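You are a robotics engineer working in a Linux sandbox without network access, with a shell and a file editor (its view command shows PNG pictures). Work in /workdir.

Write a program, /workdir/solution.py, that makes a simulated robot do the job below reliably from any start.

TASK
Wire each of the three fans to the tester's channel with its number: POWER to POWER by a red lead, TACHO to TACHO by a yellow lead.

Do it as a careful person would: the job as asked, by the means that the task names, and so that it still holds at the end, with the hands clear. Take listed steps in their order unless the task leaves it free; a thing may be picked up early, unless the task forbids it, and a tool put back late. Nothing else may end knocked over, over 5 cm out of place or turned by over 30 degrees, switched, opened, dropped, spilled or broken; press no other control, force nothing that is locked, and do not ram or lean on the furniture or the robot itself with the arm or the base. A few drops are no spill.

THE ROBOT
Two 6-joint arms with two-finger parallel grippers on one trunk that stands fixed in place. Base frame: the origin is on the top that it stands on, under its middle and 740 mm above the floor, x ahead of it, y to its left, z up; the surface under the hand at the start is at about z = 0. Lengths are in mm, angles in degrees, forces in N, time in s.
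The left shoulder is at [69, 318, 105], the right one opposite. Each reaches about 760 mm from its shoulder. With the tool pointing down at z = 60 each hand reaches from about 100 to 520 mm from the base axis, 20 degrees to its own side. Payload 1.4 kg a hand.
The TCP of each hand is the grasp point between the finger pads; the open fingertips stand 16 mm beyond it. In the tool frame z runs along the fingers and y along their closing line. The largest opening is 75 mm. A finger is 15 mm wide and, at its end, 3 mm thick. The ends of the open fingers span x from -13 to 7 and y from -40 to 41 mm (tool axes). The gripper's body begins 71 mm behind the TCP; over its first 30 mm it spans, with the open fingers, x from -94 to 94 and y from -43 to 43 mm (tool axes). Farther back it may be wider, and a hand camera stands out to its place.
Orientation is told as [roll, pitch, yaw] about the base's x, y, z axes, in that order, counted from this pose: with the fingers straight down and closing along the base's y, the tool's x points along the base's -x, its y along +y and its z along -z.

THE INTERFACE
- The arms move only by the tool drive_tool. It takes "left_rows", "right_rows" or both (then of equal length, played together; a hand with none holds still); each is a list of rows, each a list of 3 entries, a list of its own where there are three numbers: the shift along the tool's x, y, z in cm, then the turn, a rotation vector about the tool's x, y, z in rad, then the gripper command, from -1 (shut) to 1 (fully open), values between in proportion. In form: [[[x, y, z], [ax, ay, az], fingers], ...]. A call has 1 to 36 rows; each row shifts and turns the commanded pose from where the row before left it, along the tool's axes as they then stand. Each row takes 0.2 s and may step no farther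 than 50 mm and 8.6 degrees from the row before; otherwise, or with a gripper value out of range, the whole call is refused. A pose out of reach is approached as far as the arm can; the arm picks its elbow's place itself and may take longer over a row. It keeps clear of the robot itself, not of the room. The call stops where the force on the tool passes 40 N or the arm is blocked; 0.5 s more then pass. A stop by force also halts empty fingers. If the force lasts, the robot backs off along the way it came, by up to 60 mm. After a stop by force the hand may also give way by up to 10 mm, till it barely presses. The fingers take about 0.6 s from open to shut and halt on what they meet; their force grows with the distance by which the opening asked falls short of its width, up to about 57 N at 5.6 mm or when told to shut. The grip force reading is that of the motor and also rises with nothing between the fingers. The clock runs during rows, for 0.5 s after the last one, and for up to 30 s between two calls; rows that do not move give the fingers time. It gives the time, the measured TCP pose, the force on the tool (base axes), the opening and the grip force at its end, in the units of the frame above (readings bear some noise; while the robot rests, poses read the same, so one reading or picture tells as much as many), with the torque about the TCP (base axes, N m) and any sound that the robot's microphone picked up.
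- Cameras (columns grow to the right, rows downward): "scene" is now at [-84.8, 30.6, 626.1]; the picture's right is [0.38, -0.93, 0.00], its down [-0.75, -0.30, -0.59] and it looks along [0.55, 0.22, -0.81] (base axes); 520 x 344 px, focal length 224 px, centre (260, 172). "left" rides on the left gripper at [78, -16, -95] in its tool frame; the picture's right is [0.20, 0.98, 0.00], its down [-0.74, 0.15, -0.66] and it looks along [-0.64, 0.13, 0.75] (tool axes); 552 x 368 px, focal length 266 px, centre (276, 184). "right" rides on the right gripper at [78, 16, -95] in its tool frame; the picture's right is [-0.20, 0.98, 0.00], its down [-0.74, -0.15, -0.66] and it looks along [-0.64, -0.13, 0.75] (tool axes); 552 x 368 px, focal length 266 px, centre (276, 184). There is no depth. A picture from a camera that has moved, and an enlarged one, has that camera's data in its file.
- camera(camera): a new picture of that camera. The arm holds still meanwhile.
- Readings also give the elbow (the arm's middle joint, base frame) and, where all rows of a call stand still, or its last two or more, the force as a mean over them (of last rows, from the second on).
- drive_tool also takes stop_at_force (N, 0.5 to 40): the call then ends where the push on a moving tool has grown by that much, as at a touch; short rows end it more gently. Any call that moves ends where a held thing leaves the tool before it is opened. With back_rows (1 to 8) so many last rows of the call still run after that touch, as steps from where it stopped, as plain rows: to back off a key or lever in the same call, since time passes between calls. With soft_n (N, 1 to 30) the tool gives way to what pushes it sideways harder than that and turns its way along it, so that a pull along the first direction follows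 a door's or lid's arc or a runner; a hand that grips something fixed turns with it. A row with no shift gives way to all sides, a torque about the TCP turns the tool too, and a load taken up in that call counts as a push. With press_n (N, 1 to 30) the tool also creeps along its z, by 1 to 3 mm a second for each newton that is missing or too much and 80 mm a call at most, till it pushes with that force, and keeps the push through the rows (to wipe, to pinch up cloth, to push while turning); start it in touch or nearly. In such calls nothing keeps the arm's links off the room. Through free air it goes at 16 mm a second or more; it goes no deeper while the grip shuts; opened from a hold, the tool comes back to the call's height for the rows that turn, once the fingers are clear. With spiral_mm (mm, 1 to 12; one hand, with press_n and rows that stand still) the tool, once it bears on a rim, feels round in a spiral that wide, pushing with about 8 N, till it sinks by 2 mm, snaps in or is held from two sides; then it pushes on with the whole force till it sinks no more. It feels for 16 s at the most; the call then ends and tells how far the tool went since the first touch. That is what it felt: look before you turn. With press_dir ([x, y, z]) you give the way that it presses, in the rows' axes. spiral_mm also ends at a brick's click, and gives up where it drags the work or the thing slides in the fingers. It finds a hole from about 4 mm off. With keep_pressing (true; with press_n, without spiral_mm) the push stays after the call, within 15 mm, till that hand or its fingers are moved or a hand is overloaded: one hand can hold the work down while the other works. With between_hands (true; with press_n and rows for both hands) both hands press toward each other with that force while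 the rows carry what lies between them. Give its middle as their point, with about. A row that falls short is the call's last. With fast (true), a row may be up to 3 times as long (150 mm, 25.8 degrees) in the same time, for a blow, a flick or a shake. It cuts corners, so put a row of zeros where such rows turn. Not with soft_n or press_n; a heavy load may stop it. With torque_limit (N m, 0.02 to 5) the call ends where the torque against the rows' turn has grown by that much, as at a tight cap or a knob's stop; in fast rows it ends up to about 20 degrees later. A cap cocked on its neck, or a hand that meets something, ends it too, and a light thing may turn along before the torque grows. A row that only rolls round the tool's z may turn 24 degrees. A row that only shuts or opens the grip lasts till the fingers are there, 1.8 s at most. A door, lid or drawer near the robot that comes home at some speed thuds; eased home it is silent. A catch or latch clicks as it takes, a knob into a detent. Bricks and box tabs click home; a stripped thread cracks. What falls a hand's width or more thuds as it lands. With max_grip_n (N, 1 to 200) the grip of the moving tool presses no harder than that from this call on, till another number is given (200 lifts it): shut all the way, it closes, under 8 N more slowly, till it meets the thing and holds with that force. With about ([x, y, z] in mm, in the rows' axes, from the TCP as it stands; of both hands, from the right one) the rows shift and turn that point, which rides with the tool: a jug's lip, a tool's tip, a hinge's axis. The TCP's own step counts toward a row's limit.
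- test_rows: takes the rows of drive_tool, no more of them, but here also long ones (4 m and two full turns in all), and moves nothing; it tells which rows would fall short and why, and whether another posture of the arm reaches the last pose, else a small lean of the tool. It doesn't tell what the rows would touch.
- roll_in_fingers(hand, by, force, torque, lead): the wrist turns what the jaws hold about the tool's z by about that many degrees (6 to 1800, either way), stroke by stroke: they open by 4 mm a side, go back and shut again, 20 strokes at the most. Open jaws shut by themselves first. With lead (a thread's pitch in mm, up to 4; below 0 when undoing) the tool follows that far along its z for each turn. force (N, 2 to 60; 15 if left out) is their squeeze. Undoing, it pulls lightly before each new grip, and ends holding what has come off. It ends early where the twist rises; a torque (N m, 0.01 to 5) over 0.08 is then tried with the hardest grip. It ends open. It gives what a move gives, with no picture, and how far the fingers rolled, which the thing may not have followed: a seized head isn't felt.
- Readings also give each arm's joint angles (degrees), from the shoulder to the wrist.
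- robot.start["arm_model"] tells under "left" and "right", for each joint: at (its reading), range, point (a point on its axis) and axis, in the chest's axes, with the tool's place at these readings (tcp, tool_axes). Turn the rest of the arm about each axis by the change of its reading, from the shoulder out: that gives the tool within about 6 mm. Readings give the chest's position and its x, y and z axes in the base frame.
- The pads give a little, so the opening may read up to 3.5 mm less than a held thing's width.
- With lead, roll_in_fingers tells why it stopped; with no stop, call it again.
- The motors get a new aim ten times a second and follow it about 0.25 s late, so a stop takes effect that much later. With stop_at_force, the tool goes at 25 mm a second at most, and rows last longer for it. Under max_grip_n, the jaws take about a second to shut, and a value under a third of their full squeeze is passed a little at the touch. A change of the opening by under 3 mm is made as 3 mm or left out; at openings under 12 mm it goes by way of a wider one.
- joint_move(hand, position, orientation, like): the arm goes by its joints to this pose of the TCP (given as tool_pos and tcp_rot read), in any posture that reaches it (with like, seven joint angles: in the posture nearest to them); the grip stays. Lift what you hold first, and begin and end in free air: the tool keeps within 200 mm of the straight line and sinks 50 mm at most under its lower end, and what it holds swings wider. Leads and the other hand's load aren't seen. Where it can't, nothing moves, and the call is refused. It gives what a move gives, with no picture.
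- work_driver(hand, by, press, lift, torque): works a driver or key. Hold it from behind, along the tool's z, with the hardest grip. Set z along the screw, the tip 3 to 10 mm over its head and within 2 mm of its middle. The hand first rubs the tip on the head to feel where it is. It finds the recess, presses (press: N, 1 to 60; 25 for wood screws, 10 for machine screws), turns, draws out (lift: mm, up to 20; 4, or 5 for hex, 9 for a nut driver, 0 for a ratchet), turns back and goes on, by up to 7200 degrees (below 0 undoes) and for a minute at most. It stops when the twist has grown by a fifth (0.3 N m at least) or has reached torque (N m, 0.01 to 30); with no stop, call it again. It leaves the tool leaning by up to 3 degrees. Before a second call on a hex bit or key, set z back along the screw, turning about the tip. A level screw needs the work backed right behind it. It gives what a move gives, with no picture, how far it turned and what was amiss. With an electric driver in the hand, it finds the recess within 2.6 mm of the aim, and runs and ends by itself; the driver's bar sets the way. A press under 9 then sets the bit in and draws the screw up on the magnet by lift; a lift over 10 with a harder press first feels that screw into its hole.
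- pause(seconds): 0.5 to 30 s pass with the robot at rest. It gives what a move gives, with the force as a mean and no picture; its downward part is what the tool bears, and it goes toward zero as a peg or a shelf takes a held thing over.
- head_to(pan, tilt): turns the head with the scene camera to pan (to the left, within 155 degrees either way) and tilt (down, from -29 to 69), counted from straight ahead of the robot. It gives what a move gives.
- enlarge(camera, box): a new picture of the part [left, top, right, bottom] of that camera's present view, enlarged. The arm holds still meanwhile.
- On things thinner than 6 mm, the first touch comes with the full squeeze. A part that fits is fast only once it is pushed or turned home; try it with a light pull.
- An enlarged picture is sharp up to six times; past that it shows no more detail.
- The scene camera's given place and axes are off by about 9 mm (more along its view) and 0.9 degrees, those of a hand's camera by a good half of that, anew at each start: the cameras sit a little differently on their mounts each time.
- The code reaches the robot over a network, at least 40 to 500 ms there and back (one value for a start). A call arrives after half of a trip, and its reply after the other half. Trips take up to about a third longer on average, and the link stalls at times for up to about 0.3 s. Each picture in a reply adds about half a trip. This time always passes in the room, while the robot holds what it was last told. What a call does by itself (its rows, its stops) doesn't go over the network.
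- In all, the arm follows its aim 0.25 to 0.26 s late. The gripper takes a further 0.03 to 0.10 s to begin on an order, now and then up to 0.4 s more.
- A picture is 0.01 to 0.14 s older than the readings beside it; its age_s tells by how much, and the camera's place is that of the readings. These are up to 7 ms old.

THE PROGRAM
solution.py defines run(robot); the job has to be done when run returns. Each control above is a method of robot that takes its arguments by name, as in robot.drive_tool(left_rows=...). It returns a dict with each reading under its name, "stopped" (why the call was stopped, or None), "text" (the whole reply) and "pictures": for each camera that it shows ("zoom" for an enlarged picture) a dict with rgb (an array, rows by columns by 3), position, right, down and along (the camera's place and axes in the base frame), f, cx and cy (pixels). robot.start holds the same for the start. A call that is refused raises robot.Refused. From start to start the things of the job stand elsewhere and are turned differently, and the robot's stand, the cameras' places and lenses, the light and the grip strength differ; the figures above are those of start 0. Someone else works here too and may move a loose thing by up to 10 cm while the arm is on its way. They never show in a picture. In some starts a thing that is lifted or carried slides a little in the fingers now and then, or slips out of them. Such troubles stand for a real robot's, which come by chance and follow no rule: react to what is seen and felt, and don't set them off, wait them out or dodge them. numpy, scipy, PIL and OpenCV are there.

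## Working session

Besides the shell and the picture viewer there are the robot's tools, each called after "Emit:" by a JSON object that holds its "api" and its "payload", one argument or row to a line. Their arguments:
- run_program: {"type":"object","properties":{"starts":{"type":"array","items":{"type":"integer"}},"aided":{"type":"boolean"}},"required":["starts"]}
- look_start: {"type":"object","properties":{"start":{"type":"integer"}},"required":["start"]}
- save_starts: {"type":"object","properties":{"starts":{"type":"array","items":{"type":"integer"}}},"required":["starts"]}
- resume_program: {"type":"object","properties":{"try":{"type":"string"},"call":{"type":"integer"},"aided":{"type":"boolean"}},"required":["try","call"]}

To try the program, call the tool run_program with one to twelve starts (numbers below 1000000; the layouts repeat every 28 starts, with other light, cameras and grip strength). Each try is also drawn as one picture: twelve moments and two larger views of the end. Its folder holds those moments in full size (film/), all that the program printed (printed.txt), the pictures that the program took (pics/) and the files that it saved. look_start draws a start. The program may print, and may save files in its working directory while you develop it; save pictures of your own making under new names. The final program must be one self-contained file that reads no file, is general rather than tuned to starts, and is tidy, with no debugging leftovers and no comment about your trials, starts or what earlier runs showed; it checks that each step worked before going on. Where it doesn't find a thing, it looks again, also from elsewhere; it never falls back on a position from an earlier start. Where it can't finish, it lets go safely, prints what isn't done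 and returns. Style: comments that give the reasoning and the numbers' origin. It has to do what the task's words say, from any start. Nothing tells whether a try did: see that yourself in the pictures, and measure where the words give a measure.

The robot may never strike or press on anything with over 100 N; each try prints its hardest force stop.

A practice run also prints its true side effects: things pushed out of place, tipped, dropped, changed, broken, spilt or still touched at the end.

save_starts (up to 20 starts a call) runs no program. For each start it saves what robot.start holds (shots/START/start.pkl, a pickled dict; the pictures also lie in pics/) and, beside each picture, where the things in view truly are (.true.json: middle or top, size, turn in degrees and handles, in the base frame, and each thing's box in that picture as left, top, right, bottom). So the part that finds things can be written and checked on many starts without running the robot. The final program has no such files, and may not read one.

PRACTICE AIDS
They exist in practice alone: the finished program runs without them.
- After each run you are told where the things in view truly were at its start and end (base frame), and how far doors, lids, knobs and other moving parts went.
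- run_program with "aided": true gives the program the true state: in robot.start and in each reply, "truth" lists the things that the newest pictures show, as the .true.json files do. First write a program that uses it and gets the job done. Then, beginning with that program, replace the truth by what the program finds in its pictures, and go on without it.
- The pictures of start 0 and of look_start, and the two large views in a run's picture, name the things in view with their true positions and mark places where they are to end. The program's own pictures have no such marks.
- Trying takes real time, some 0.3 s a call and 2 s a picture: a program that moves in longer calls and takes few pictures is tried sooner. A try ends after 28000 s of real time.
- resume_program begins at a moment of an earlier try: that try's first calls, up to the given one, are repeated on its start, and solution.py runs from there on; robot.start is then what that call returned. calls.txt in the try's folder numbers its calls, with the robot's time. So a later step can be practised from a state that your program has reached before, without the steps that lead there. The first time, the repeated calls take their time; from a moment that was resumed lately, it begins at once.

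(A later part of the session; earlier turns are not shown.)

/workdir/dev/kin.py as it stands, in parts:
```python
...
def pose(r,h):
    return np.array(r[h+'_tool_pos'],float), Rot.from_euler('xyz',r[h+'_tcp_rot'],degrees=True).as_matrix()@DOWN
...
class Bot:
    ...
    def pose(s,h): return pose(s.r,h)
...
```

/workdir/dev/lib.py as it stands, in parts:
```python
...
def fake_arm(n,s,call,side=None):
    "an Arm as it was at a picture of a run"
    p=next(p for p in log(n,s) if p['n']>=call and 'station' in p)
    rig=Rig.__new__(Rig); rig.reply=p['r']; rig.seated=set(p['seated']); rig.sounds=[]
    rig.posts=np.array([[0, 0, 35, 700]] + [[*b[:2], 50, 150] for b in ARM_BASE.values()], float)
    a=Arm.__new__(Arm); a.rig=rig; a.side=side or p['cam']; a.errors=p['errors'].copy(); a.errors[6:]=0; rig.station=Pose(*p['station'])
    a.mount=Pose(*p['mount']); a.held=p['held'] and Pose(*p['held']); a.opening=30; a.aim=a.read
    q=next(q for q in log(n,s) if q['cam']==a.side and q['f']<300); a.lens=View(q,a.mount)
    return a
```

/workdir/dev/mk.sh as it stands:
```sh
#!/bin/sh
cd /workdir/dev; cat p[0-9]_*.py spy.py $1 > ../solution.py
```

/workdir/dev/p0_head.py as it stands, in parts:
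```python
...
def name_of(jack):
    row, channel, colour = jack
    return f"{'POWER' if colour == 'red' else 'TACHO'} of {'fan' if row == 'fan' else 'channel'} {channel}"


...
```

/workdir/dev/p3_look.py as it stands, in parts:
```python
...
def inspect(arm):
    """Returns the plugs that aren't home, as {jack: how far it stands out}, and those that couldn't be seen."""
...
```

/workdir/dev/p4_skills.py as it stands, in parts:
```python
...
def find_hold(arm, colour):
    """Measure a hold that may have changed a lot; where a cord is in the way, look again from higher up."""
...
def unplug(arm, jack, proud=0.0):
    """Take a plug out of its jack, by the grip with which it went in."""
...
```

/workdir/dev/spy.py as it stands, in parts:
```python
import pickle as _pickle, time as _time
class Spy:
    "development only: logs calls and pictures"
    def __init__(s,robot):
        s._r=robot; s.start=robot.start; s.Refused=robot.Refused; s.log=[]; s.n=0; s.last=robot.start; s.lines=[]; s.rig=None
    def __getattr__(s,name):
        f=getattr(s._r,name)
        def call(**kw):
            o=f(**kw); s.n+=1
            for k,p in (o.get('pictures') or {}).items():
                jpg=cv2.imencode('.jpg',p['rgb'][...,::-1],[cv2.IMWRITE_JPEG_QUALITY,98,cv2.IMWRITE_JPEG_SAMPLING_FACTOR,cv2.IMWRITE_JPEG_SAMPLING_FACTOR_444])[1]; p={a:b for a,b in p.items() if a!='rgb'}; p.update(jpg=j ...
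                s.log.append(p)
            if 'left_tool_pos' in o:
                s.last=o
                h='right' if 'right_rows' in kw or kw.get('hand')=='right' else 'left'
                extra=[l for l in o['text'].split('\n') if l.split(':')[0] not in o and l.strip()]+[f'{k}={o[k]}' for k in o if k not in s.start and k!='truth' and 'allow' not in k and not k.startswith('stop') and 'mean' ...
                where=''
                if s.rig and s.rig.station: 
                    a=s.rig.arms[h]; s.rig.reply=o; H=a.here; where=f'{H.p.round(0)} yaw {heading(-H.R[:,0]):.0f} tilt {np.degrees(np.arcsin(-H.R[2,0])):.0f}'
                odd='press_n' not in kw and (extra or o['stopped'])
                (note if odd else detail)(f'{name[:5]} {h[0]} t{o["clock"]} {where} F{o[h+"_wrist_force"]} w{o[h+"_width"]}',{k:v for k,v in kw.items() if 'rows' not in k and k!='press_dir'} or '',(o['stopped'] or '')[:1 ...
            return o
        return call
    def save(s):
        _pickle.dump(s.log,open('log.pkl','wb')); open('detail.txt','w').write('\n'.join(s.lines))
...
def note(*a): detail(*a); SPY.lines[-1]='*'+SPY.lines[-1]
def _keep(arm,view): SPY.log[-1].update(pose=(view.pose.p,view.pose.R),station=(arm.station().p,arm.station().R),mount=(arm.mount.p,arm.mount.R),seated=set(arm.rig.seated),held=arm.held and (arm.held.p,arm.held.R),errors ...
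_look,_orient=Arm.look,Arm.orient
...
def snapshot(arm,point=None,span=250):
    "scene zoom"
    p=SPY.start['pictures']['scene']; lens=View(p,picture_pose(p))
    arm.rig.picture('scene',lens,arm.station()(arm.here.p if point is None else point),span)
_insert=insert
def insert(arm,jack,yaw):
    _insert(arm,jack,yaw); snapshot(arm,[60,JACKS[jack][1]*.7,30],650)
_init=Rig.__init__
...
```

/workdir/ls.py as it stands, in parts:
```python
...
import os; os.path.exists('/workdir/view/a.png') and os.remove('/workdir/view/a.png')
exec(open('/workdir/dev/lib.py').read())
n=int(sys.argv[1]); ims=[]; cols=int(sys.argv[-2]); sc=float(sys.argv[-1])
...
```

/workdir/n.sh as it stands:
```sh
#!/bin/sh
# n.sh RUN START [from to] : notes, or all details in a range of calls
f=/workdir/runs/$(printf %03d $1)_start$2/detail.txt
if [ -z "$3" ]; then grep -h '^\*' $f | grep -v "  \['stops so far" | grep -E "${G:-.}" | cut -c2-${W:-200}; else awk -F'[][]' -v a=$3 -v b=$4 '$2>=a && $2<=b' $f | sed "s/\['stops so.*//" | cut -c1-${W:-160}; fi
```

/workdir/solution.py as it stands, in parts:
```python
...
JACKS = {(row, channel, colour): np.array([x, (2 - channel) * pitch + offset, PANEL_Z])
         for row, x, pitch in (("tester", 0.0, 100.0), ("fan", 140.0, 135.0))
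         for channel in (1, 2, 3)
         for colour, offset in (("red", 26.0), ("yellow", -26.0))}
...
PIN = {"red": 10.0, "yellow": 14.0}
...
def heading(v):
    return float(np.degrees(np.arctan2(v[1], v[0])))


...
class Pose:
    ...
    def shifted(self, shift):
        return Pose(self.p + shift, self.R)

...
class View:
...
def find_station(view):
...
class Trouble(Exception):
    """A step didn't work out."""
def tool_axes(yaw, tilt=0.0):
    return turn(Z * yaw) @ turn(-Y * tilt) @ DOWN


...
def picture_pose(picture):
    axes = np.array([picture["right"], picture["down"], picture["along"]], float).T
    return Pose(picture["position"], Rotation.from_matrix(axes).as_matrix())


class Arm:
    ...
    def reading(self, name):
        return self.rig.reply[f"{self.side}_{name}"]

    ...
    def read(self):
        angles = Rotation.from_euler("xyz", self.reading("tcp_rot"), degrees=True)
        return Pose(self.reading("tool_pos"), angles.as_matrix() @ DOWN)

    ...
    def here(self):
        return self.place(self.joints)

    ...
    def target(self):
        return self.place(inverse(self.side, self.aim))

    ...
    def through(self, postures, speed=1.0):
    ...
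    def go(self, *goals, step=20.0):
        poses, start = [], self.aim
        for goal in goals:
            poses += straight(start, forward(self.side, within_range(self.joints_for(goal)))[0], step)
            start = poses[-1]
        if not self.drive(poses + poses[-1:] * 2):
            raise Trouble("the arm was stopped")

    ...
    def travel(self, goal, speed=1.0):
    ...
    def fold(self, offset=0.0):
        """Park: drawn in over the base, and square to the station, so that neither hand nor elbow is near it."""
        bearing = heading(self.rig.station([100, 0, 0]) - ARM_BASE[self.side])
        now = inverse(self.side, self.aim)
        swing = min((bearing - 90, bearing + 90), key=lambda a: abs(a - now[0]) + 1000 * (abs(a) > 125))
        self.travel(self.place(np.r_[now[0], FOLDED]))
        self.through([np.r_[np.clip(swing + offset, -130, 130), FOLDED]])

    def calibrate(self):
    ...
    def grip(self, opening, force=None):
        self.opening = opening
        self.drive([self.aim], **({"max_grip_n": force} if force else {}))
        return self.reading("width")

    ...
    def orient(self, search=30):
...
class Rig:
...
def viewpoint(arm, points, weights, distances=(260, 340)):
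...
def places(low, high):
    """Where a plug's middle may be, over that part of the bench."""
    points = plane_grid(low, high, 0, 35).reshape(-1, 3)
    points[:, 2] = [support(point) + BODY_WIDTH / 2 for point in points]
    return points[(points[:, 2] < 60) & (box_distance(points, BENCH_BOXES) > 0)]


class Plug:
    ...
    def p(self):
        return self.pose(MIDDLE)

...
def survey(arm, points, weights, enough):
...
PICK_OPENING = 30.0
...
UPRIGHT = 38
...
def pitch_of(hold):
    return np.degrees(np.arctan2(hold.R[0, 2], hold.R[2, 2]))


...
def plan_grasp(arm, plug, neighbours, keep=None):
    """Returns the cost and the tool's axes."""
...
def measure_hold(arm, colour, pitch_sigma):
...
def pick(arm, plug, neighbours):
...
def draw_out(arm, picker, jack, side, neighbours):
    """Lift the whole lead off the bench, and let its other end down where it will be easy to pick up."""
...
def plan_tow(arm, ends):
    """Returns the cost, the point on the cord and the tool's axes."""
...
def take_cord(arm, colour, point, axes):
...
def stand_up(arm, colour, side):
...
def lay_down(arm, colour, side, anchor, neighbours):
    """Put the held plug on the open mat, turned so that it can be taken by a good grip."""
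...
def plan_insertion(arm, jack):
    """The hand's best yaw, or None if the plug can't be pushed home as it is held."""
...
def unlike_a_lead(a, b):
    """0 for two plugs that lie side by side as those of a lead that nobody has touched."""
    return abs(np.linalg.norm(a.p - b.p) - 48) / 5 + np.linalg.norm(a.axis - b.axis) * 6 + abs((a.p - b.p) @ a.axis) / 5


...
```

```bash
cd /workdir/dev; cat > p5_job.py <<'E'


def unlike_a_lead(a, b):
    """0 for two plugs that lie side by side as those of a lead that nobody has touched."""
    return abs(np.linalg.norm(a.p - b.p) - 48) / 5 + np.linalg.norm(a.axis - b.axis) * 6 + abs((a.p - b.p) @ a.axis) / 5


def pair_up(plugs, limit=8):
    pairs = []
    for a, b in sorted(itertools.combinations(plugs, 2), key=lambda pair: unlike_a_lead(*pair)):
        if a.colour == b.colour and unlike_a_lead(a, b) < limit and not any(a in pair or b in pair for pair in pairs):
            pairs.append((a, b))
    return pairs


def recognise(leads, plugs):
    """Which of the plugs belong to these leads? Returns the ends of each as they lie now, and the plugs left over."""
    def change(old, new):
        return 7 if new is None else np.linalg.norm(old.p - new.p) / 10 + 2 * np.linalg.norm(old.axis - new.axis)

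    def cost(ends, now):
        shoved = sum(map(change, ends, now))
        moved = 3 + unlike_a_lead(*now) + shoved / 10 if len(now) == 2 and None not in now else np.inf
        return min(shoved, moved)

    found, rest = [], list(plugs)
    for lead in leads:
        candidates = [plug for plug in rest if plug.colour == lead.colour and np.linalg.norm(plug.p - lead.ends[0].p) < 200]
        now = min(itertools.permutations(candidates + [None] * 2, len(lead.ends)), key=lambda now: cost(lead.ends, now))
        found.append([new or old for old, new in zip(lead.ends, now)])
        rest = [plug for plug in rest if plug not in now]
    return found, rest


class Lead:
    def __init__(self, channel, colour):
        self.channel, self.colour = channel, colour
        self.jacks = [(row, channel, colour) for row in ("fan", "tester")]
        self.side = np.sign(JACKS[self.jacks[0]][1])
        self.ends = []


class Job:
    def __init__(self, robot):
        self.rig = Rig(robot)
        self.leads = [Lead(channel, colour) for channel in (1, 2, 3) for colour in PIN]
        self.waiting = []
        self.proud, self.unseen = {}, []
        self.arm = self.active = None

    def begin(self):
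        rig = self.rig
        picture = rig.robot.start["pictures"]["scene"]
        for arm in rig.arms.values():
            arm.through([arm.joints - [0, 15, 0, 0, 0, 0]])
        for pan in (0, 35, -35, 70, -70, None):
            score, rig.station = find_station(View(picture, picture_pose(picture)))
            if score > 6:
                break
            if pan is None:
                raise Trouble("can't find the tester and the fans")
            rig.call("head_to", pan=pan, tilt=55)
            picture = rig.call("camera", camera="scene")["pictures"]["scene"]
        self.arm, self.active = sorted(rig.arms.values(), key=lambda arm: np.linalg.norm(arm.base))

    def use(self, arm):
        if self.active is not arm:
            self.active.fold()
            self.active = arm
        if not arm.sightings:
            arm.calibrate()
            tried = []
            while not arm.sightings:
                if len(tried) == 4:
                    raise Trouble("the hand's camera can't make out the jacks")
                arm.travel(viewpoint(arm, np.array(list(JACKS.values())) + 10 * Z, np.ones(len(JACKS)), tried=tried)[0])
                tried.append(arm.orient(45)[0].pose.p)

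    def empty(self, lead):
        return [jack for jack in lead.jacks if jack not in self.rig.seated or jack in self.proud]

    def anchor(self, lead):
        return next((JACKS[jack] for jack in lead.jacks if jack in self.rig.seated), None)

    @property
    def spares(self):
        return [plug for lead in self.waiting for plug in lead.ends]

    def share_out(self, side):
        """Find the leads on one side of the station, and give each its channel."""
        untouched = sorted((lead for lead in self.leads if len(self.empty(lead)) == 2), key=lambda lead: side * lead.channel)
        if not untouched:
            return
        points = places((-150, 110), (400, 400)) * [1, side, 1]
        own = lambda plugs: [plug for plug in plugs if plug.p[1] * side > 0]
        plugs = own(survey(self.arm, points, 1.0 * (points[:, 2] < 10), PIN,
                           lambda plugs, views: views >= 2 and len(pair_up(own(plugs))) >= min(len(untouched), 3)))
        stock = pair_up(plugs, 30)
        stock += [(plug,) for plug in plugs if plug.quality > 0.8 and not any(plug in pair for pair in stock)]
        for colour in PIN:
            found = sorted((ends for ends in stock if ends[0].colour == colour), key=lambda ends: -ends[0].p[0])
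            for lead, ends in zip((lead for lead in untouched if lead.colour == colour), found):
                lead.ends, lead.side = list(ends), np.sign(2 - lead.channel) or side
                self.waiting.append(lead)
        self.waiting.sort(key=lambda lead: abs(JACKS[lead.jacks[0]][1]))

    def find_loose(self, lead):
        """The loose plugs of the lead in work: those of its colour that no waiting lead accounts for."""
        anchor, side = self.anchor(lead), lead.side
        centre = np.array([100, side * 260]) if anchor is None else anchor[:2]
        points = places((-220, -420), (420, 420))
        weights = 0.01 + ((np.linalg.norm(points[:, :2] - centre, axis=1) < 330)
                          * np.where(points[:, 1] * side > 60, 1, 0.1) * np.where(points[:, 2] < 20, 1, 0.3))

        def loose(plugs):
            rest = [plug for plug in recognise(self.waiting, plugs)[1] if plug.colour == lead.colour]
            twins = [] if anchor is None else sum(pair_up(rest, 5), ())
            return [plug for plug in rest if plug not in twins and np.linalg.norm(plug.p[:2] - centre) < 370 and plug.p[1] * side > -170]

        least = 2 if any(other.colour == lead.colour for other in self.waiting) else 1
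        plugs = survey(self.arm, points, weights, [lead.colour], lambda plugs, views: views >= least and loose(plugs))
        found = loose(plugs)
        for other, ends in zip(self.waiting, recognise(self.waiting, plugs)[0]):
            other.ends = ends
        if not found:
            raise Trouble(f"can't find a loose end of the {lead.colour} lead")
        if anchor is None:
            return found
        return [min(found, key=lambda plug: np.linalg.norm(plug.p - [30, side * 260, 0]) / 500 - plug.quality)]

    def easiest(self, ends):
        costs = [plan_grasp(self.arm, plug, self.spares + [end for end in ends if end is not plug])[0] + plug.p[0] / 50 for plug in ends]
        return ends[int(np.argmin(costs))], min(costs)

    def tow(self, lead, ends):
        plans = {arm: plan_tow(arm, ends) for arm in self.rig.arms.values()}
        arm = min(plans, key=lambda arm: plans[arm][0] + 15 * (arm is not self.arm))
        cost, point, axes = plans[arm]
        note("tow", arm.side, [round(min(p[0], 999)) for p in plans.values()])
        if point is None:
            return False
        self.use(arm)
        take_cord(arm, lead.colour, point, axes)
        draw_out(arm, self.arm, lead.jacks[0], lead.side, self.spares)
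        place = np.array([30, lead.side * 225, 45])
        arm.travel(Pose(place, tool_axes(heading(place - arm.base))), 0.5)
        arm.grip(PICK_OPENING)
        arm.go(arm.target.shifted(60 * Z))
        self.use(self.arm)
        return True

    def take(self, lead, another_way):
        """Get one of the lead's plugs into the hand."""
        ends, lead.ends = lead.ends, []
        plugged = [jack for jack in lead.jacks if jack in self.rig.seated]
        for jack in plugged:
            if jack in self.proud:
                return unplug(self.arm, jack, self.proud.pop(jack))
        if plugged and another_way:
            return unplug(self.arm, plugged[0])
        ends = ends or self.find_loose(lead)
        plug, cost = self.easiest(ends)
        if plugged and cost == np.inf:
            return unplug(self.arm, plugged[0])
        if not plugged and (cost > 110 or another_way) and self.tow(lead, ends):
            ends = self.find_loose(lead)
            plug, cost = self.easiest(ends)
        pick(self.arm, plug, self.spares + [end for end in ends if end is not plug])

    def seat(self, lead):
        """Put the held plug into the lead's next jack, or lay it down for a better grip."""
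        arm, jack = self.arm, self.empty(lead)[0]
        if self.anchor(lead) is None:
            draw_out(arm, arm, jack, lead.side, self.spares)
            measure_hold(arm, lead.colour, 3)
        for sidestep in (0, -20, 20, 0):
            for _ in range(2):
                if UPRIGHT < pitch_of(arm.held) < 110:
                    stand_up(arm, lead.colour, lead.side)
            yaw = plan_insertion(arm, jack)
            if yaw is None:
                lead.ends = [lay_down(arm, lead.colour, lead.side, self.anchor(lead), self.spares)]
                return
            if insert(arm, jack, yaw, sidestep * lead.side):
                return
            find_hold(arm, lead.colour)
        raise Trouble(f"the plug doesn't go into {name_of(jack)}")

    def let_go(self, lead):
        arm = self.active
        try:
            arm.travel(arm.here.shifted(30 * Z), 0.5)
            if arm.held and 9 < arm.reading("width") < 22:
                lead.ends = [lay_down(arm, lead.colour, lead.side, self.anchor(lead), self.spares)]
        except Trouble as trouble:
            print(trouble)
        arm.held = None
        arm.grip(PICK_OPENING)

    def wire(self, lead):
        failures = 0
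        for _ in range(12):
            if not self.empty(lead) or failures == 7:
                break
            try:
                self.use(self.arm)
                another_way = failures % 3 == 2
                failures += another_way
                self.take(lead, another_way)
                self.seat(lead)
            except Trouble as trouble:
                note("TROUBLE", trouble)
                snapshot(self.active, [60, lead.side * 130, 30], 650)
                failures += 1
                self.let_go(lead)
            if self.rig.sounds.count("pop") > self.rig.pops_explained:
                self.check()

    def check(self):
        self.use(self.arm)
        self.rig.pops_explained = self.rig.sounds.count("pop")
        faults, self.unseen = inspect(self.arm)
        self.proud = {jack: height for jack, height in faults.items() if height < np.inf}
        for jack in faults.keys() - self.proud.keys():
            del self.rig.seated[jack]

    def work_on(self, side):
        self.use(self.arm)
        self.waiting = []
        self.share_out(side)
        while self.waiting:
            self.wire(self.waiting.pop(0))
        for lead in self.leads:
            if self.anchor(lead) is not None:
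                self.wire(lead)

    def do(self):
        self.begin()
        for _ in range(3):
            for side in (1, -1):
                try:
                    self.work_on(side)
                except Trouble as trouble:
                    note("TROUBLE outside", trouble)
                    print(trouble)
            self.check()
            if not any(map(self.empty, self.leads)):
                break
E
sed -i 's/if not self.empty(lead) or failures == 7:/if not self.empty(lead) or failures > 7:/' p5_job.py
cat > e21.py <<'E'
def run(robot):
    global SPY
    import traceback
    SPY=Spy(robot); np.set_printoptions(suppress=True); t=_time.process_time(); job=None
    try:
        job=Job(SPY); job.do(); snapshot(job.arm,[60,0,30],650); job.active.fold()
    except Trouble as e: note('GAVE UP',e); print('GAVE UP',e)
    except Exception as e: note('CRASH',traceback.format_exc()); print('CRASH',repr(e))
    finally:
        SPY.save(); print('seated',job and len(job.rig.seated),'troubles',sum('TROUBLE' in l for l in SPY.lines),'cpu',round(_time.process_time()-t))
E
python3 - <<'E'
s=open('/workdir/dev/spy.py').read()
s=s.replace('''def insert(arm,jack,yaw):
    _insert(arm,jack,yaw); snapshot(arm,[60,JACKS[jack][1]*.7,30],650)''','''def insert(arm,jack,*a):
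    ok=_insert(arm,jack,*a)
    if not ok or jack[0]=='tester': snapshot(arm,[60,JACKS[jack][1]*.7,30],650)
    return ok''').replace("seated=set(arm.rig.seated)","seated=dict(arm.rig.seated)")
s=s.replace("extra=[l for l in o['text'].split('\\n') if l.split(':')[0] not in o and l.strip()]","extra=[l for l in o['text'].split('\\n') if l.split(':')[0] not in o and l.strip() and not l.startswith('stop')]")
s=s.replace('''            o=f(**kw); s.n+=1
''','''            if s.rig and s.last['clock']>LIMIT: raise KeyboardInterrupt
            o=f(**kw); s.n+=1
''').replace('class Spy:','LIMIT=2600\nclass Spy:')
open('/workdir/dev/spy.py','w').write(s)
s=open('/workdir/dev/e21.py').read().replace("    except Exception","    except KeyboardInterrupt: print('TIME')\n    except Exception"); open('/workdir/dev/e21.py','w').write(s)
s=open('/workdir/dev/lib.py').read().replace("rig.seated=set(p['seated'])","rig.seated=dict.fromkeys(p['seated'],0)"); open('/workdir/dev/lib.py','w').write(s)
E
sh mk.sh e21.py; cat > /workdir/dev/names.py <<'E'
import ast,builtins,sys
src=open(sys.argv[1]).read(); t=ast.parse(src)
defs=set(dir(builtins))
for n in ast.walk(t):
    if isinstance(n,(ast.FunctionDef,ast.ClassDef)): defs.add(n.name)
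    elif isinstance(n,ast.arg): defs.add(n.arg)
    elif isinstance(n,ast.Name) and isinstance(n.ctx,ast.Store): defs.add(n.id)
    elif isinstance(n,ast.alias): defs.add((n.asname or n.name).split('.')[0])
    elif isinstance(n,ast.ExceptHandler) and n.name: defs.add(n.name)
used={n.id for n in ast.walk(t) if isinstance(n,ast.Name) and isinstance(n.ctx,ast.Load)}
print('undefined',used-defs)
attrs={n.attr for n in ast.walk(t) if isinstance(n,ast.Attribute)}
top=[n.name for n in ast.walk(t) if isinstance(n,(ast.FunctionDef,ast.ClassDef))]+[x.id for n in t.body if isinstance(n,ast.Assign) for x in ast.walk(n.targets[0]) if isinstance(x,ast.Name)]
print('unused',[n for n in top if n not in used|attrs and not n.startswith('__')])
for f in ast.walk(t):
    if isinstance(f,ast.FunctionDef):
        st={n.id for n in ast.walk(f) if isinstance(n,ast.Name) and isinstance(n.ctx,ast.Store)}|{a.arg for a in f.args.args}
        ld={n.id for n in ast.walk(f) if isinstance(n,ast.Name) and isinstance(n.ctx,ast.Load)}
        u=st-ld-{'_','self'}
        if u: print(' local unused',f.name,u)
E
python3 names.py ../solution.py
```

```text
undefined set()
unused ['run']
 local unused tow {'cost'}
```

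Emit:
{"api": "run_program", "payload": {
  "starts": [24,8,2,6,9,10,14,17]
}}

```text
start 24: the program ran to its end; ended at 1324 s after 688 calls; force stops 1, the hardest at 40 N; side effects: none; picture: runs/028_start24/film.png
truly, at the start (base frame, mm): red test lead middle [217.0, 586.0, 3.0]; red plug middle [199.0, 484.0, 7.0], turned -76.0 degrees; red test lead middle [373.0, -136.0, 3.0]; red plug middle [337.0, -39.0, 7.0], turned -76.0 degrees; red plug middle [385.0, -33.0, 7.0], turned -74.0 degrees; red test lead middle [574.0, 531.0, 3.0]; red plug middle [510.0, 449.0, 7.0], turned -104.0 degrees; yellow test lead middle [220.0, -98.0, 3.0]; yellow plug middle [181.0, 0.0, 7.0], turned -80.0 degrees; yellow plug middle [229.0, 7.0, 7.0], turned -87.0 degrees; yellow test lead middle [419.0, 556.0, 3.0]; yellow plug middle [376.0, 459.0, 7.0], turned -96.0 degrees; yellow plug middle [423.0, 450.0, 7.0], turned -111.0 degrees; yellow test lead middle [590.0, -131.0, 3.0]; yellow plug middle [553.0, -32.0, 7.0], turned 97.0 degrees; yellow plug middle [600.0, -26.0, 7.0], turned -89.0 degrees
truly, at the end (base frame, mm): red test lead middle [362.0, 261.0, 86.0]; red plug middle [417.0, 221.0, 60.0], turned -180.0 degrees; red plug middle [277.0, 221.0, 60.0], turned 0.0 degrees; red test lead middle [381.0, 95.0, 80.0]; red plug middle [417.0, 87.0, 60.0], turned -1.0 degrees; red plug middle [276.0, 121.0, 60.0], turned -91.0 degrees; red test lead middle [377.0, 347.0, 78.0]; red plug middle [418.0, 356.0, 60.0], turned 162.0 degrees; red plug middle [276.0, 321.0, 60.0], turned -110.0 degrees; yellow test lead middle [361.0, 147.0, 138.0]; yellow plug middle [417.0, 169.0, 57.0], turned -1.0 degrees; yellow plug middle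 [277.0, 169.0, 57.0], turned 179.0 degrees; yellow test lead middle [371.0, 307.0, 93.0]; yellow plug middle [417.0, 304.0, 57.0], turned -161.0 degrees; yellow plug middle [277.0, 269.0, 57.0], turned -89.0 degrees; yellow test lead middle [371.0, 60.0, 88.0]
seated 12 troubles 6 cpu 77

start 8: the program ran to its end; ended at 1392 s after 702 calls; force stops 3, the hardest at 40 N; side effects: none; picture: runs/028_start8/film.png
truly, at the start (base frame, mm): red test lead middle [91.0, 84.0, 4.0]; red plug middle [112.0, -21.0, 7.0], turned -168.0 degrees; red plug middle [151.0, 4.0, 7.0], turned -106.0 degrees; red test lead middle [577.0, -378.0, 3.0]; red plug middle [488.0, -326.0, 7.0], turned -40.0 degrees; red plug middle [521.0, -291.0, 7.0], turned 45.0 degrees; red test lead middle [184.0, 164.0, 3.0]; red plug middle [273.0, 111.0, 7.0], turned -7.0 degrees; red plug middle [287.0, 157.0, 7.0], turned -6.0 degrees; yellow test lead middle [526.0, -496.0, 3.0]; yellow plug middle [452.0, -422.0, 7.0], turned -56.0 degrees; yellow test lead middle [152.0, 58.0, 3.0]; yellow plug middle [241.0, 1.0, 7.0], turned -23.0 degrees; yellow plug middle [257.0, 47.0, 7.0], turned -25.0 degrees; yellow test lead middle [745.0, -421.0, 3.0]; yellow plug middle [680.0, -338.0, 7.0], turned -64.0 degrees
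truly, at the end (base frame, mm): red test lead middle [366.0, -115.0, 107.0]; red plug middle [322.0, -213.0, 59.0], turned -135.0 degrees; red plug middle [421.0, -115.0, 59.0], turned -134.0 degrees; red test lead middle [484.0, -247.0, 76.0]; red plug middle [516.0, -210.0, 60.0], turned 45.0 degrees; red plug middle [393.0, -284.0, 59.0], turned -46.0 degrees; red test lead middle [259.0, -46.0, 73.0]; red plug middle [326.0, -19.0, 59.0], turned -55.0 degrees; red plug middle [251.0, -143.0, 60.0], turned 44.0 degrees; yellow test lead middle [434.0, -205.0, 137.0]; yellow plug middle [458.0, -151.0, 57.0], turned 42.0 degrees; yellow plug middle [359.0, -250.0, 57.0], turned -136.0 degrees; yellow test lead middle [319.0, -91.0, 102.0]; yellow plug middle [363.0, -56.0, 57.0], turned -133.0 degrees; yellow plug middle [289.0, -179.0, 57.0], turned -55.0 degrees; yellow test lead middle [517.0, -310.0, 103.0]
seated 12 troubles 2 cpu 64

start 2: the program ran to its end; ended at 1003 s after 530 calls; force stops 0; side effects: none; picture: runs/028_start2/film.png
truly, at the start (base frame, mm): red test lead middle [278.0, 516.0, 3.0]; red plug middle [242.0, 419.0, 7.0], turned -87.0 degrees; red plug middle [290.0, 413.0, 7.0], turned -86.0 degrees; red test lead middle [418.0, -211.0, 3.0]; red plug middle [376.0, -117.0, 7.0], turned -75.0 degrees; red plug middle [424.0, -108.0, 7.0], turned -62.0 degrees; red test lead middle [491.0, 561.0, 3.0]; red plug middle [435.0, 474.0, 7.0], turned -99.0 degrees; red plug middle [480.0, 458.0, 7.0], turned -98.0 degrees; yellow test lead middle [235.0, -179.0, 3.0]; yellow plug middle [201.0, -79.0, 7.0], turned -82.0 degrees; yellow plug middle [248.0, -74.0, 7.0], turned -90.0 degrees; yellow test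 lead middle [327.0, 603.0, 3.0]; yellow plug middle [340.0, 498.0, 7.0], turned -64.0 degrees; yellow plug middle [385.0, 514.0, 7.0], turned -79.0 degrees; yellow test lead middle [597.0, -138.0, 3.0]
truly, at the end (base frame, mm): red test lead middle [374.0, 261.0, 98.0]; red plug middle [417.0, 221.0, 60.0], turned -180.0 degrees; red plug middle [277.0, 221.0, 60.0], turned 0.0 degrees; red test lead middle [368.0, 80.0, 77.0]; red plug middle [417.0, 86.0, 60.0], turned 39.0 degrees; red plug middle [276.0, 121.0, 60.0], turned 179.0 degrees; red test lead middle [379.0, 347.0, 78.0]; red plug middle [418.0, 356.0, 60.0], turned 161.0 degrees; red plug middle [276.0, 321.0, 59.0], turned -110.0 degrees; yellow test lead middle [357.0, 157.0, 142.0]; yellow plug middle [277.0, 169.0, 57.0], turned 179.0 degrees; yellow test lead middle [354.0, 307.0, 98.0]; yellow plug middle [417.0, 304.0, 57.0], turned -158.0 degrees; yellow plug middle [277.0, 269.0, 57.0], turned -91.0 degrees; yellow test lead middle [277.0, -25.0, 3.0]; yellow plug middle [321.0, 33.0, 7.0], turned -40.0 degrees
GAVE UP no clear way for the arm
seated 10 troubles 6 cpu 56

start 6: the program ran to its end; ended at 1452 s after 661 calls; force stops 2, the hardest at 46 N; side effects: none; picture: runs/028_start6/film.png
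truly, at the start (base frame, mm): red test lead middle [208.0, 9.0, 3.0]; red plug middle [192.0, -93.0, 7.0], turned -75.0 degrees; red plug middle [240.0, -89.0, 7.0], turned -75.0 degrees; red test lead middle [437.0, -706.0, 3.0]; red plug middle [377.0, -622.0, 7.0], turned -64.0 degrees; red plug middle [421.0, -604.0, 7.0], turned -51.0 degrees; red test lead middle [593.0, 35.0, 3.0]; red plug middle [527.0, -45.0, 7.0], turned -106.0 degrees; red plug middle [570.0, -66.0, 7.0], turned -105.0 degrees; yellow test lead middle [195.0, -705.0, 3.0]; yellow plug middle [181.0, -600.0, 7.0], turned -94.0 degrees; yellow plug middle [229.0, -605.0, 7.0], turned -101.0 degrees; yellow test lead middle [381.0, 85.0, 3.0]; yellow plug middle [377.0, -21.0, 7.0], turned -74.0 degrees; yellow plug middle [424.0, -12.0, 7.0], turned -89.0 degrees; yellow test lead middle [579.0, -625.0, 3.0]
truly, at the end (base frame, mm): red test lead middle [373.0, -240.0, 100.0]; red plug middle [417.0, -279.0, 60.0], turned 180.0 degrees; red plug middle [277.0, -279.0, 59.0], turned 0.0 degrees; red test lead middle [360.0, -410.0, 91.0]; red plug middle [418.0, -414.0, 60.0], turned -11.0 degrees; red plug middle [277.0, -379.0, 60.0], turned -91.0 degrees; red test lead middle [387.0, -150.0, 97.0]; red plug middle [417.0, -144.0, 59.0], turned -180.0 degrees; red plug middle [277.0, -180.0, 61.0], turned -87.0 degrees; yellow test lead middle [359.0, -343.0, 139.0]; yellow plug middle [417.0, -331.0, 57.0], turned -2.0 degrees; yellow plug middle [277.0, -331.0, 57.0], turned 179.0 degrees; yellow test lead middle [360.0, -211.0, 130.0]; yellow plug middle [417.0, -196.0, 58.0], turned -165.0 degrees; yellow plug middle [277.0, -231.0, 57.0], turned -99.0 degrees; yellow test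 lead middle [375.0, -456.0, 79.0]
seated 12 troubles 0 cpu 63

start 9: the program ran to its end; ended at 1530 s after 775 calls; force stops 2, the hardest at 40 N; side effects: none; picture: runs/028_start9/film.png
truly, at the start (base frame, mm): red test lead middle [108.0, 33.0, 3.0]; red plug middle [132.0, -67.0, 7.0], turned -58.0 degrees; red plug middle [175.0, -46.0, 7.0], turned -48.0 degrees; red test lead middle [573.0, -458.0, 3.0]; red plug middle [528.0, -367.0, 7.0], turned -58.0 degrees; red plug middle [574.0, -353.0, 7.0], turned 85.0 degrees; red test lead middle [339.0, 168.0, 3.0]; red plug middle [422.0, 106.0, 7.0], turned -13.0 degrees; red plug middle [441.0, 151.0, 7.0], turned -12.0 degrees; yellow test lead middle [562.0, -562.0, 3.0]; yellow plug middle [474.0, -503.0, 7.0], turned -34.0 degrees; yellow plug middle [509.0, -472.0, 7.0], turned -43.0 degrees; yellow test lead middle [94.0, 80.0, 4.0]; yellow plug middle [180.0, 22.0, 7.0], turned -5.0 degrees; yellow plug middle [201.0, 64.0, 7.0], turned 63.0 degrees; yellow test lead middle [667.0, -365.0, 3.0]
truly, at the end (base frame, mm): red test lead middle [366.0, -114.0, 104.0]; red plug middle [322.0, -213.0, 60.0], turned -135.0 degrees; red plug middle [421.0, -115.0, 59.0], turned -134.0 degrees; red test lead middle [486.0, -265.0, 69.0]; red plug middle [393.0, -284.0, 59.0], turned 135.0 degrees; red plug middle [517.0, -210.0, 59.0], turned 55.0 degrees; red test lead middle [288.0, -77.0, 76.0]; red plug middle [251.0, -143.0, 59.0], turned 116.0 degrees; red plug middle [326.0, -19.0, 60.0], turned 45.0 degrees; yellow test lead middle [453.0, -216.0, 112.0]; yellow plug middle [458.0, -151.0, 57.0], turned 43.0 degrees; yellow plug middle [359.0, -250.0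, 57.0], turned 134.0 degrees; yellow test lead middle [345.0, -123.0, 66.0]; yellow plug middle [289.0, -180.0, 57.0], turned 47.0 degrees; yellow plug middle [363.0, -56.0, 57.0], turned -73.0 degrees; yellow test lead middle [527.0, -270.0, 81.0]
seated 12 troubles 7 cpu 75

start 10: the program ran to its end; ended at 1464 s after 746 calls; force stops 0; side effects: none; picture: runs/028_start10/film.png
truly, at the start (base frame, mm): red test lead middle [131.0, 462.0, 3.0]; red plug middle [164.0, 364.0, 7.0], turned -48.0 degrees; red plug middle [205.0, 390.0, 7.0], turned -47.0 degrees; red test lead middle [360.0, -193.0, 3.0]; red plug middle [351.0, -91.0, 7.0], turned -94.0 degrees; red plug middle [398.0, -97.0, 7.0], turned -81.0 degrees; red test lead middle [563.0, 542.0, 3.0]; yellow test lead middle [293.0, -156.0, 3.0]; yellow plug middle [253.0, -59.0, 7.0], turned -79.0 degrees; yellow plug middle [300.0, -51.0, 7.0], turned -86.0 degrees; yellow test lead middle [317.0, 572.0, 3.0]; yellow plug middle [355.0, 473.0, 7.0], turned -50.0 degrees; yellow plug middle [395.0, 500.0, 7.0], turned -65.0 degrees; yellow test lead middle [490.0, -140.0, 3.0]; yellow plug middle [509.0, -37.0, 7.0], turned -111.0 degrees; yellow plug middle [553.0, -56.0, 7.0], turned -119.0 degrees
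truly, at the end (base frame, mm): red test lead middle [359.0, 257.0, 96.0]; red plug middle [417.0, 221.0, 59.0], turned -179.0 degrees; red plug middle [277.0, 221.0, 60.0], turned -1.0 degrees; red test lead middle [373.0, 86.0, 100.0]; red plug middle [418.0, 86.0, 60.0], turned 0.0 degrees; red plug middle [278.0, 121.0, 60.0], turned -92.0 degrees; red test lead middle [368.0, 356.0, 67.0]; red plug middle [418.0, 356.0, 60.0], turned 161.0 degrees; yellow test lead middle [357.0, 158.0, 142.0]; yellow plug middle [417.0, 169.0, 57.0], turned -1.0 degrees; yellow plug middle [277.0, 169.0, 57.0], turned 180.0 degrees; yellow test lead middle [366.0, 308.0, 74.0]; yellow plug middle [417.0, 304.0, 58.0], turned -176.0 degrees; yellow plug middle [277.0, 269.0, 57.0], turned -100.0 degrees; yellow test lead middle [351.0, 51.0, 63.0]; yellow plug middle [277.0, 69.0, 57.0], turned -161.0 degrees
seated 12 troubles 7 cpu 90

start 14: the program ran to its end; ended at 1260 s after 643 calls; force stops 2, the hardest at 40 N; side effects: none; picture: runs/028_start14/film.png
truly, at the start (base frame, mm): red test lead middle [168.0, 17.0, 3.0]; red plug middle [160.0, -86.0, 7.0], turned -70.0 degrees; red plug middle [208.0, -78.0, 7.0], turned -70.0 degrees; red test lead middle [305.0, -661.0, 4.0]; red plug middle [343.0, -573.0, 8.0], turned -134.0 degrees; red plug middle [375.0, -582.0, 7.0], turned 52.0 degrees; red test lead middle [561.0, 21.0, 3.0]; red plug middle [557.0, -83.0, 7.0], turned -69.0 degrees; red plug middle [604.0, -73.0, 7.0], turned -68.0 degrees; yellow test lead middle [246.0, -586.0, 5.0]; yellow plug middle [174.0, -508.0, 7.0], turned -135.0 degrees; yellow plug middle [217.0, -487.0, 7.0], turned -157.0 degrees; yellow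 test lead middle [304.0, 53.0, 3.0]; yellow plug middle [327.0, -51.0, 7.0], turned -59.0 degrees; yellow plug middle [370.0, -30.0, 7.0], turned -74.0 degrees; yellow test lead middle [446.0, -677.0, 3.0]
truly, at the end (base frame, mm): red test lead middle [360.0, -242.0, 97.0]; red plug middle [277.0, -279.0, 59.0], turned 1.0 degrees; red plug middle [418.0, -414.0, 60.0], turned 0.0 degrees; red test lead middle [361.0, -178.0, 93.0]; red plug middle [417.0, -144.0, 60.0], turned -179.0 degrees; red plug middle [277.0, -179.0, 59.0], turned -108.0 degrees; yellow test lead middle [369.0, -361.0, 78.0]; yellow plug middle [417.0, -331.0, 57.0], turned -3.0 degrees; yellow plug middle [277.0, -331.0, 57.0], turned -180.0 degrees; yellow test lead middle [362.0, -204.0, 122.0]; yellow plug middle [417.0, -196.0, 57.0], turned -156.0 degrees; yellow plug middle [277.0, -231.0, 57.0], turned -98.0 degrees
seated 12 troubles 0 cpu 56

start 17: the program ran to its end; ended at 1484 s after 759 calls; force stops 2, the hardest at 40 N; side effects: none; picture: runs/028_start17/film.png
truly, at the start (base frame, mm): red test lead middle [131.0, 41.0, 3.0]; red plug middle [171.0, -54.0, 7.0], turned -43.0 degrees; red plug middle [210.0, -26.0, 7.0], turned -43.0 degrees; red test lead middle [623.0, -424.0, 3.0]; red plug middle [545.0, -357.0, 7.0], turned -50.0 degrees; red plug middle [584.0, -328.0, 7.0], turned -37.0 degrees; red test lead middle [250.0, 213.0, 3.0]; red plug middle [302.0, 123.0, 7.0], turned -37.0 degrees; red plug middle [337.0, 156.0, 7.0], turned -36.0 degrees; yellow test lead middle [465.0, -557.0, 3.0]; yellow plug middle [410.0, -468.0, 7.0], turned -70.0 degrees; yellow plug middle [456.0, -453.0, 7.0], turned -77.0 degrees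; yellow test lead middle [191.0, 111.0, 3.0]; yellow plug middle [238.0, 16.0, 7.0], turned -45.0 degrees; yellow plug middle [275.0, 47.0, 7.0], turned -60.0 degrees; yellow test lead middle [723.0, -354.0, 3.0]
truly, at the end (base frame, mm): red test lead middle [363.0, -120.0, 109.0]; red plug middle [422.0, -115.0, 60.0], turned -135.0 degrees; red plug middle [323.0, -213.0, 60.0], turned 45.0 degrees; red test lead middle [491.0, -253.0, 71.0]; red plug middle [516.0, -210.0, 60.0], turned 73.0 degrees; red plug middle [394.0, -284.0, 60.0], turned -136.0 degrees; red test lead middle [257.0, -50.0, 67.0]; red plug middle [326.0, -19.0, 59.0], turned -66.0 degrees; red plug middle [251.0, -143.0, 60.0], turned 45.0 degrees; yellow test lead middle [426.0, -202.0, 141.0]; yellow plug middle [458.0, -151.0, 57.0], turned 43.0 degrees; yellow plug middle [359.0, -250.0, 57.0], turned -136.0 degrees; yellow test lead middle [324.0, -93.0, 69.0]; yellow plug middle [363.0, -56.0, 57.0], turned -134.0 degrees; yellow plug middle [288.0, -180.0, 57.0], turned -54.0 degrees; yellow test lead middle [537.0, -300.0, 89.0]
seated 12 troubles 5 cpu 73
```

```bash
cd /workdir; awk 'NR%8==2' /tmp/mon.txt | head -12 | paste - - - -; for s in 24 8 2 6 9 10 14 17; do echo "== $s"; G='TROUBLE|GAVE|drive|inspect|lay|tow|cord |unplug|rocked|False' W=215 ./n.sh 28 $s; done
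```

```text
20:21:02 478 3506 18 0.25	20:29:02 1053 2931 34 0.60	20:37:03 1108 2876 34 1.07	20:45:03 1073 2910 30 0.64
20:53:04 585 3399 11 0.06			
== 24
[155] insert ('fan', 1, 'yellow') yaw 20 tip [ 0.6 -0.1  1.9] 0.1 144 -> [  2.1   0.8 -11.3] False
[157] rocked True
[158] drive l t330.3 [132. 106.  69.] yaw 19 tilt 20 F[2.6, 0.1, 4.9] w25.9  stopped in row 1 (left hand): the force on the tool passed its limit at 40 N (the readings are from after the  
[472] tow right [119, 20]
[490] cord [ 274. -313.    2.] yaw -82 tilt/lean [-10.  10.] 2.9
[501] TROUBLE no clear way for the arm
[504] TROUBLE no clear way for the arm
[507] TROUBLE no clear way for the arm
[510] TROUBLE no clear way for the arm
[513] TROUBLE no clear way for the arm
[516] TROUBLE no clear way for the arm
[536] inspect 3 f2r[0.4] t2r[0.1] f1y[-0.] t1y[1.2] f1r[1.1] t1r[-0.1] f2y[0.3] t2y[-0.4] f3r[0.3] t3r[-0.9]
[685] inspect 3 f2r[0.1] t2r[0.8] f1y[-0.] t1y[0.9] f1r[0.8] t1r[-0.3] f2y[0.2] t2y[0.1] f3r[0.2] t3r[-0.5] f3y[0.4] t3y[0.]
== 8
[206] TROUBLE no clear way for the arm
[208] lay r(20,305,7)@120q0 pitch 63 cost 6
[352] insert ('fan', 2, 'yellow') yaw 0 tip [-0.2  0.7  1.8] 0.1 199 -> [  1.   -0.1 -10.9] False
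[354] rocked True
[355] drive r t705.8 [129. -27.  70.] yaw -1 tilt 21 F[1.6, -0.8, 0.3] w25.9  stopped in row 1 (right hand): the force on the tool passed its limit at 40 N (the readings are from after the 
[403] insert ('tester', 2, 'yellow') yaw 0 tip [ 0.1 -0.4  3.1] 0.4 388 -> [  1.5  -0.1 -13.3] False
[405] rocked True
[406] drive r t795.8 [ -8. -26.  68.] yaw -1 tilt 17 F[-0.4, -0.8, 0.7] w26.2  stopped in row 1 (right hand): the force on the tool passed its limit at 40 N (the readings are from after the 
[498] tow right [999, 44]
[509] cord [ 148. -373.    2.] yaw -112 tilt/lean [37. 20.] 2.4
[549] lay y(-40,-275,7)@-150q0 pitch 10 cost 12
[556] TROUBLE the yellow plug isn't where it was seen
[576] lay y(-40,-275,7)@-150q0 pitch -48 cost 12
[579] lay y(20,-245,7)@30q0 pitch -48 cost 36
[678] insert ('tester', 3, 'yellow') yaw 0 tip [-0.3 -0.4  2.7] 0.6 229 -> [  0.8  -0.3 -10.4] False
[680] rocked True
[681] drive r t1369.9 [ -15. -124.   69.] yaw -2 tilt 26 F[-0.2, -1.0, 1.9] w25.9  stopped in row 1 (right hand): the force on the tool passed its limit at 40 N (the readings are from after the 
[699] inspect 2 f2r[-0.2] t2r[0.1] f1y[0.5] t1y[0.8] f1r[0.5] t1r[0.2] f2y[-0.1] t2y[-0.3] f3r[-0.8] t3r[-0.4] f3y[-0.] t3y[0.2]
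== 2
[482] tow right [999, 16]
[501] cord [ 292. -349.    2.] yaw 120 tilt/lean [-20. -10.] 2.8
[512] TROUBLE no clear way for the arm
[515] TROUBLE no clear way for the arm
[518] TROUBLE no clear way for the arm
[521] TROUBLE no clear way for the arm
[524] TROUBLE no clear way for the arm
[527] TROUBLE no clear way for the arm
[530] GAVE UP no clear way for the arm
== 6
[300] insert ('tester', 1, 'red') yaw 0 tip [ 0.4 -0.5  2.2] 0.2 225 -> [ 0.9  0.3 -7.5] False
[302] rocked True
[303] drive r t640.9 [-14. 120.  64.] yaw 3 tilt 44 F[-1.3, -1.8, 1.1] w25.9  stopped in row 1 (right hand): the force on the tool passed its limit at 46 N (the readings are from after the 
[494] tow right [999, 30]
[505] cord [ 261. -293.    2.] yaw -36 tilt/lean [29. 10.] 2.2
[560] insert ('fan', 3, 'yellow') yaw 0 tip [ 0.8 -0.9  3.5] 0.2 111 -> [ 1.4 -0.8 -1.4] False
[584] insert ('fan', 3, 'yellow') yaw 0 tip [-0.3  0.1  2.7] 0.3 115 -> [  0.9  -0.2 -10.5] False
[586] rocked True
[587] drive r t1296.0 [ 134. -161.   69.] yaw -0 tilt 15 F[0.0, -0.4, 2.2] w25.9  stopped in row 1 (right hand): the force on the tool passed its limit at 40 N (the readings are from after the 
[658] inspect 6 f2r[0.3] t2r[0.2] f1y[0.6] t1y[0.4] f1r[0.6] t1r[-1.3] f2y[0.5] t2y[0.1] f3r[1.2] t3r[-0.3] f3y[-0.7] t3y[-0.1]
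== 9
[216] TROUBLE no clear way for the arm
[226] TROUBLE no clear way for the arm
[235] tow left [8, 29]
[252] cord [319. 254.   2.] yaw -54 tilt/lean [-0.  0.] 2.4
[255] TROUBLE no clear way for the arm
[258] drive l t503.7 [ 36. 443. 247.] yaw -141 tilt 44 F[0.2, 1.3, -0.8] w29.4   ['heard=thud']
[281] TROUBLE no clear way for the arm
[283] lay r(-10,275,7)@150q0 pitch 94 cost 9
[290] tow right [4, 6]
[300] cord [ 43. 245.   2.] yaw -30 tilt/lean [-0.  0.] 0.0
[300] TROUBLE missed the red cord
[354] insert ('fan', 1, 'red') yaw 0 tip [0.1 0.7 0.7] 0.2 136 -> [ 2.9  0.4 -0.5] False
[505] lay y(20,-215,7)@30q0 pitch -8 cost 92
[552] insert ('tester', 2, 'yellow') yaw 0 tip [-0.6 -0.5  2.5] 0.3 368 -> [  1.5   0.  -11.3] False
[554] rocked True
[556] drive r t1107.1 [-11. -25.  69.] yaw -1 tilt 20 F[0.4, -1.3, 1.0] w26.1  stopped in row 2 (right hand): the force on the tool passed its limit at 40 N (the readings are from after the 
[556] TROUBLE the arm was stopped
[562] TROUBLE the red plug isn't where it was seen
[700] insert ('fan', 3, 'yellow') yaw 0 tip [0.6 0.4 2.6] 0.3 101 -> [  0.5  -0.5 -10.4] False
[702] rocked True
[703] drive r t1419.4 [ 128. -162.   72.] yaw -0 tilt 25 F[4.8, 0.8, 2.2] w26.1  stopped in row 1 (right hand): the force on the tool passed its limit at 40 N (the readings are from after the 
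[772] inspect 3 f2r[-0.5] t2r[0.6] f1y[0.6] t1y[0.5] f1r[-0.1] t1r[-0.7] f2y[0.2] t2y[-1.] f3r[-0.1] t3r[-0.7] f3y[0.2] t3y[-0.2]
== 10
[17] drive l t45.1 [-118.  191.   61.] yaw 122 tilt -28 F[-0.3, 4.0, 0.5] w40.0   ["left hand out of reach, approached as far as the arm can=row 11 (row 11: the arm would meet the robot's body; short by 3.0 mm and 
[155] insert ('fan', 1, 'yellow') yaw 0 tip [-0.4  0.1  1.7] 0.1 158 -> [  0.8   0.2 -10.8] False
[157] rocked True
[493] tow right [42, 10]
[511] cord [ 193. -310.    2.] yaw 67 tilt/lean [10.  0.] 2.9
[521] TROUBLE no clear way for the arm
[524] TROUBLE no clear way for the arm
[527] TROUBLE no clear way for the arm
[530] TROUBLE no clear way for the arm
[533] TROUBLE no clear way for the arm
[536] TROUBLE no clear way for the arm
[554] inspect 6 f2r[-0.5] t2r[] f1y[] t1y[] f1r[] t1r[] f2y[-0.1] t2y[] f3r[] t3r[]
[616] TROUBLE missed the yellow plug
[743] inspect 3 f2r[-0.1] t2r[0.4] f1y[1.] t1y[0.] f1r[1.] t1r[-0.7] f2y[-0.2] t2y[0.1] f3r[0.7] t3r[2.2] f3y[0.3] t3y[-0.1]
== 14
[195] tow right [21, 34]
[205] cord [256. 354.   2.] yaw -60 tilt/lean [-9. 20.] 2.9
[351] insert ('fan', 2, 'yellow') yaw 0 tip [0.8 0.2 2.3] 0.3 204 -> [  0.9  -0.1 -10.7] False
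[353] rocked True
[354] drive r t718.3 [131. -28.  70.] yaw -0 tilt 19 F[0.3, 1.0, 1.2] w25.9  stopped in row 1 (right hand): the force on the tool passed its limit at 40 N (the readings are from after the 
[536] insert ('fan', 3, 'yellow') yaw 0 tip [-0.1 -0.2  4.5] 0.4 111 -> [  3.   -0.7 -11.9] False
[538] rocked True
[539] drive r t1084.7 [ 136. -163.   74.] yaw -1 tilt 17 F[-1.6, 0.7, 2.0] w25.9  stopped in row 1 (right hand): the force on the tool passed its limit at 40 N (the readings are from after the 
[588] insert ('tester', 3, 'yellow') yaw 0 tip [ 0.5 -0.2  2.9] 0.3 224 -> [ 8.3 -3.9  0.4] False
[640] inspect 6 f2r[0.3] t2r[-0.2] f1y[0.4] t1y[1.] f1r[] t1r[] f2y[0.6] t2y[0.] f3r[0.8] t3r[0.7] f3y[0.7] t3y[]
== 17
[161] insert ('fan', 1, 'yellow') yaw 0 tip [-0.1 -0.5  1.8] 0.1 164 -> [  2.1  -0.3 -11.5] False
[163] rocked True
[224] TROUBLE no clear way for the arm
[226] lay r(20,305,7)@120q0 pitch 82 cost 6
[259] drive r t508.1 [ 39. 135.  41.] yaw 0 tilt -5 F[-0.6, -0.2, -0.5] w0.0  stopped in row 12 (right hand): the held thing left the tool; the commanded pose is now the measured one 
[259] TROUBLE the arm was stopped
[266] tow right [20, 13]
[269] TROUBLE the red cord isn't where it was expected
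[333] drive r t654.6 [-56. 327.  45.] yaw -30 tilt -28 F[1.4, 1.6, -0.3] w30.0   ["right hand out of reach, approached as far as the arm can=row 1 (row 1: the arm would meet the robot's body; short by 4.0 mm and 2.
[333] TROUBLE the arm was stopped
[345] drive r t675.0 [136. 161. 105.] yaw 0 tilt 19 F[1.0, -0.6, -0.9] w12.9   ['heard=pop']
[345] unplugged ('fan', 1, 'red') 12.9
[602] tow right [999, 69]
[613] cord [ 157. -353.    2.] yaw -116 tilt/lean [37. 20.] 2.2
[662] insert ('fan', 3, 'yellow') yaw -30 tip [ 0.3 -0.6  1.7] 0.3 69 -> [  2.7  -1.8 -11.3] False
[664] rocked True
[665] drive r t1327.8 [ 133. -156.   64.] yaw -30 tilt 21 F[3.8, -0.1, 5.3] w26.0  stopped in row 1 (right hand): the force on the tool passed its limit at 40 N (the readings are from after the 
[692] drive r t1384.8 [  31. -146.   51.] yaw -1 tilt -8 F[-1.2, 0.6, 0.4] w0.0  stopped in row 9 (right hand): the held thing left the tool; the commanded pose is now the measured one 
[692] TROUBLE the arm was stopped
[756] inspect 2 f2r[0.6] t2r[1.5] f1y[1.] t1y[0.3] f1r[0.1] t1r[-0.] f2y[0.3] t2y[-0.] f3r[0.2] t3r[1.3] f3y[0.3] t3y[0.]
```

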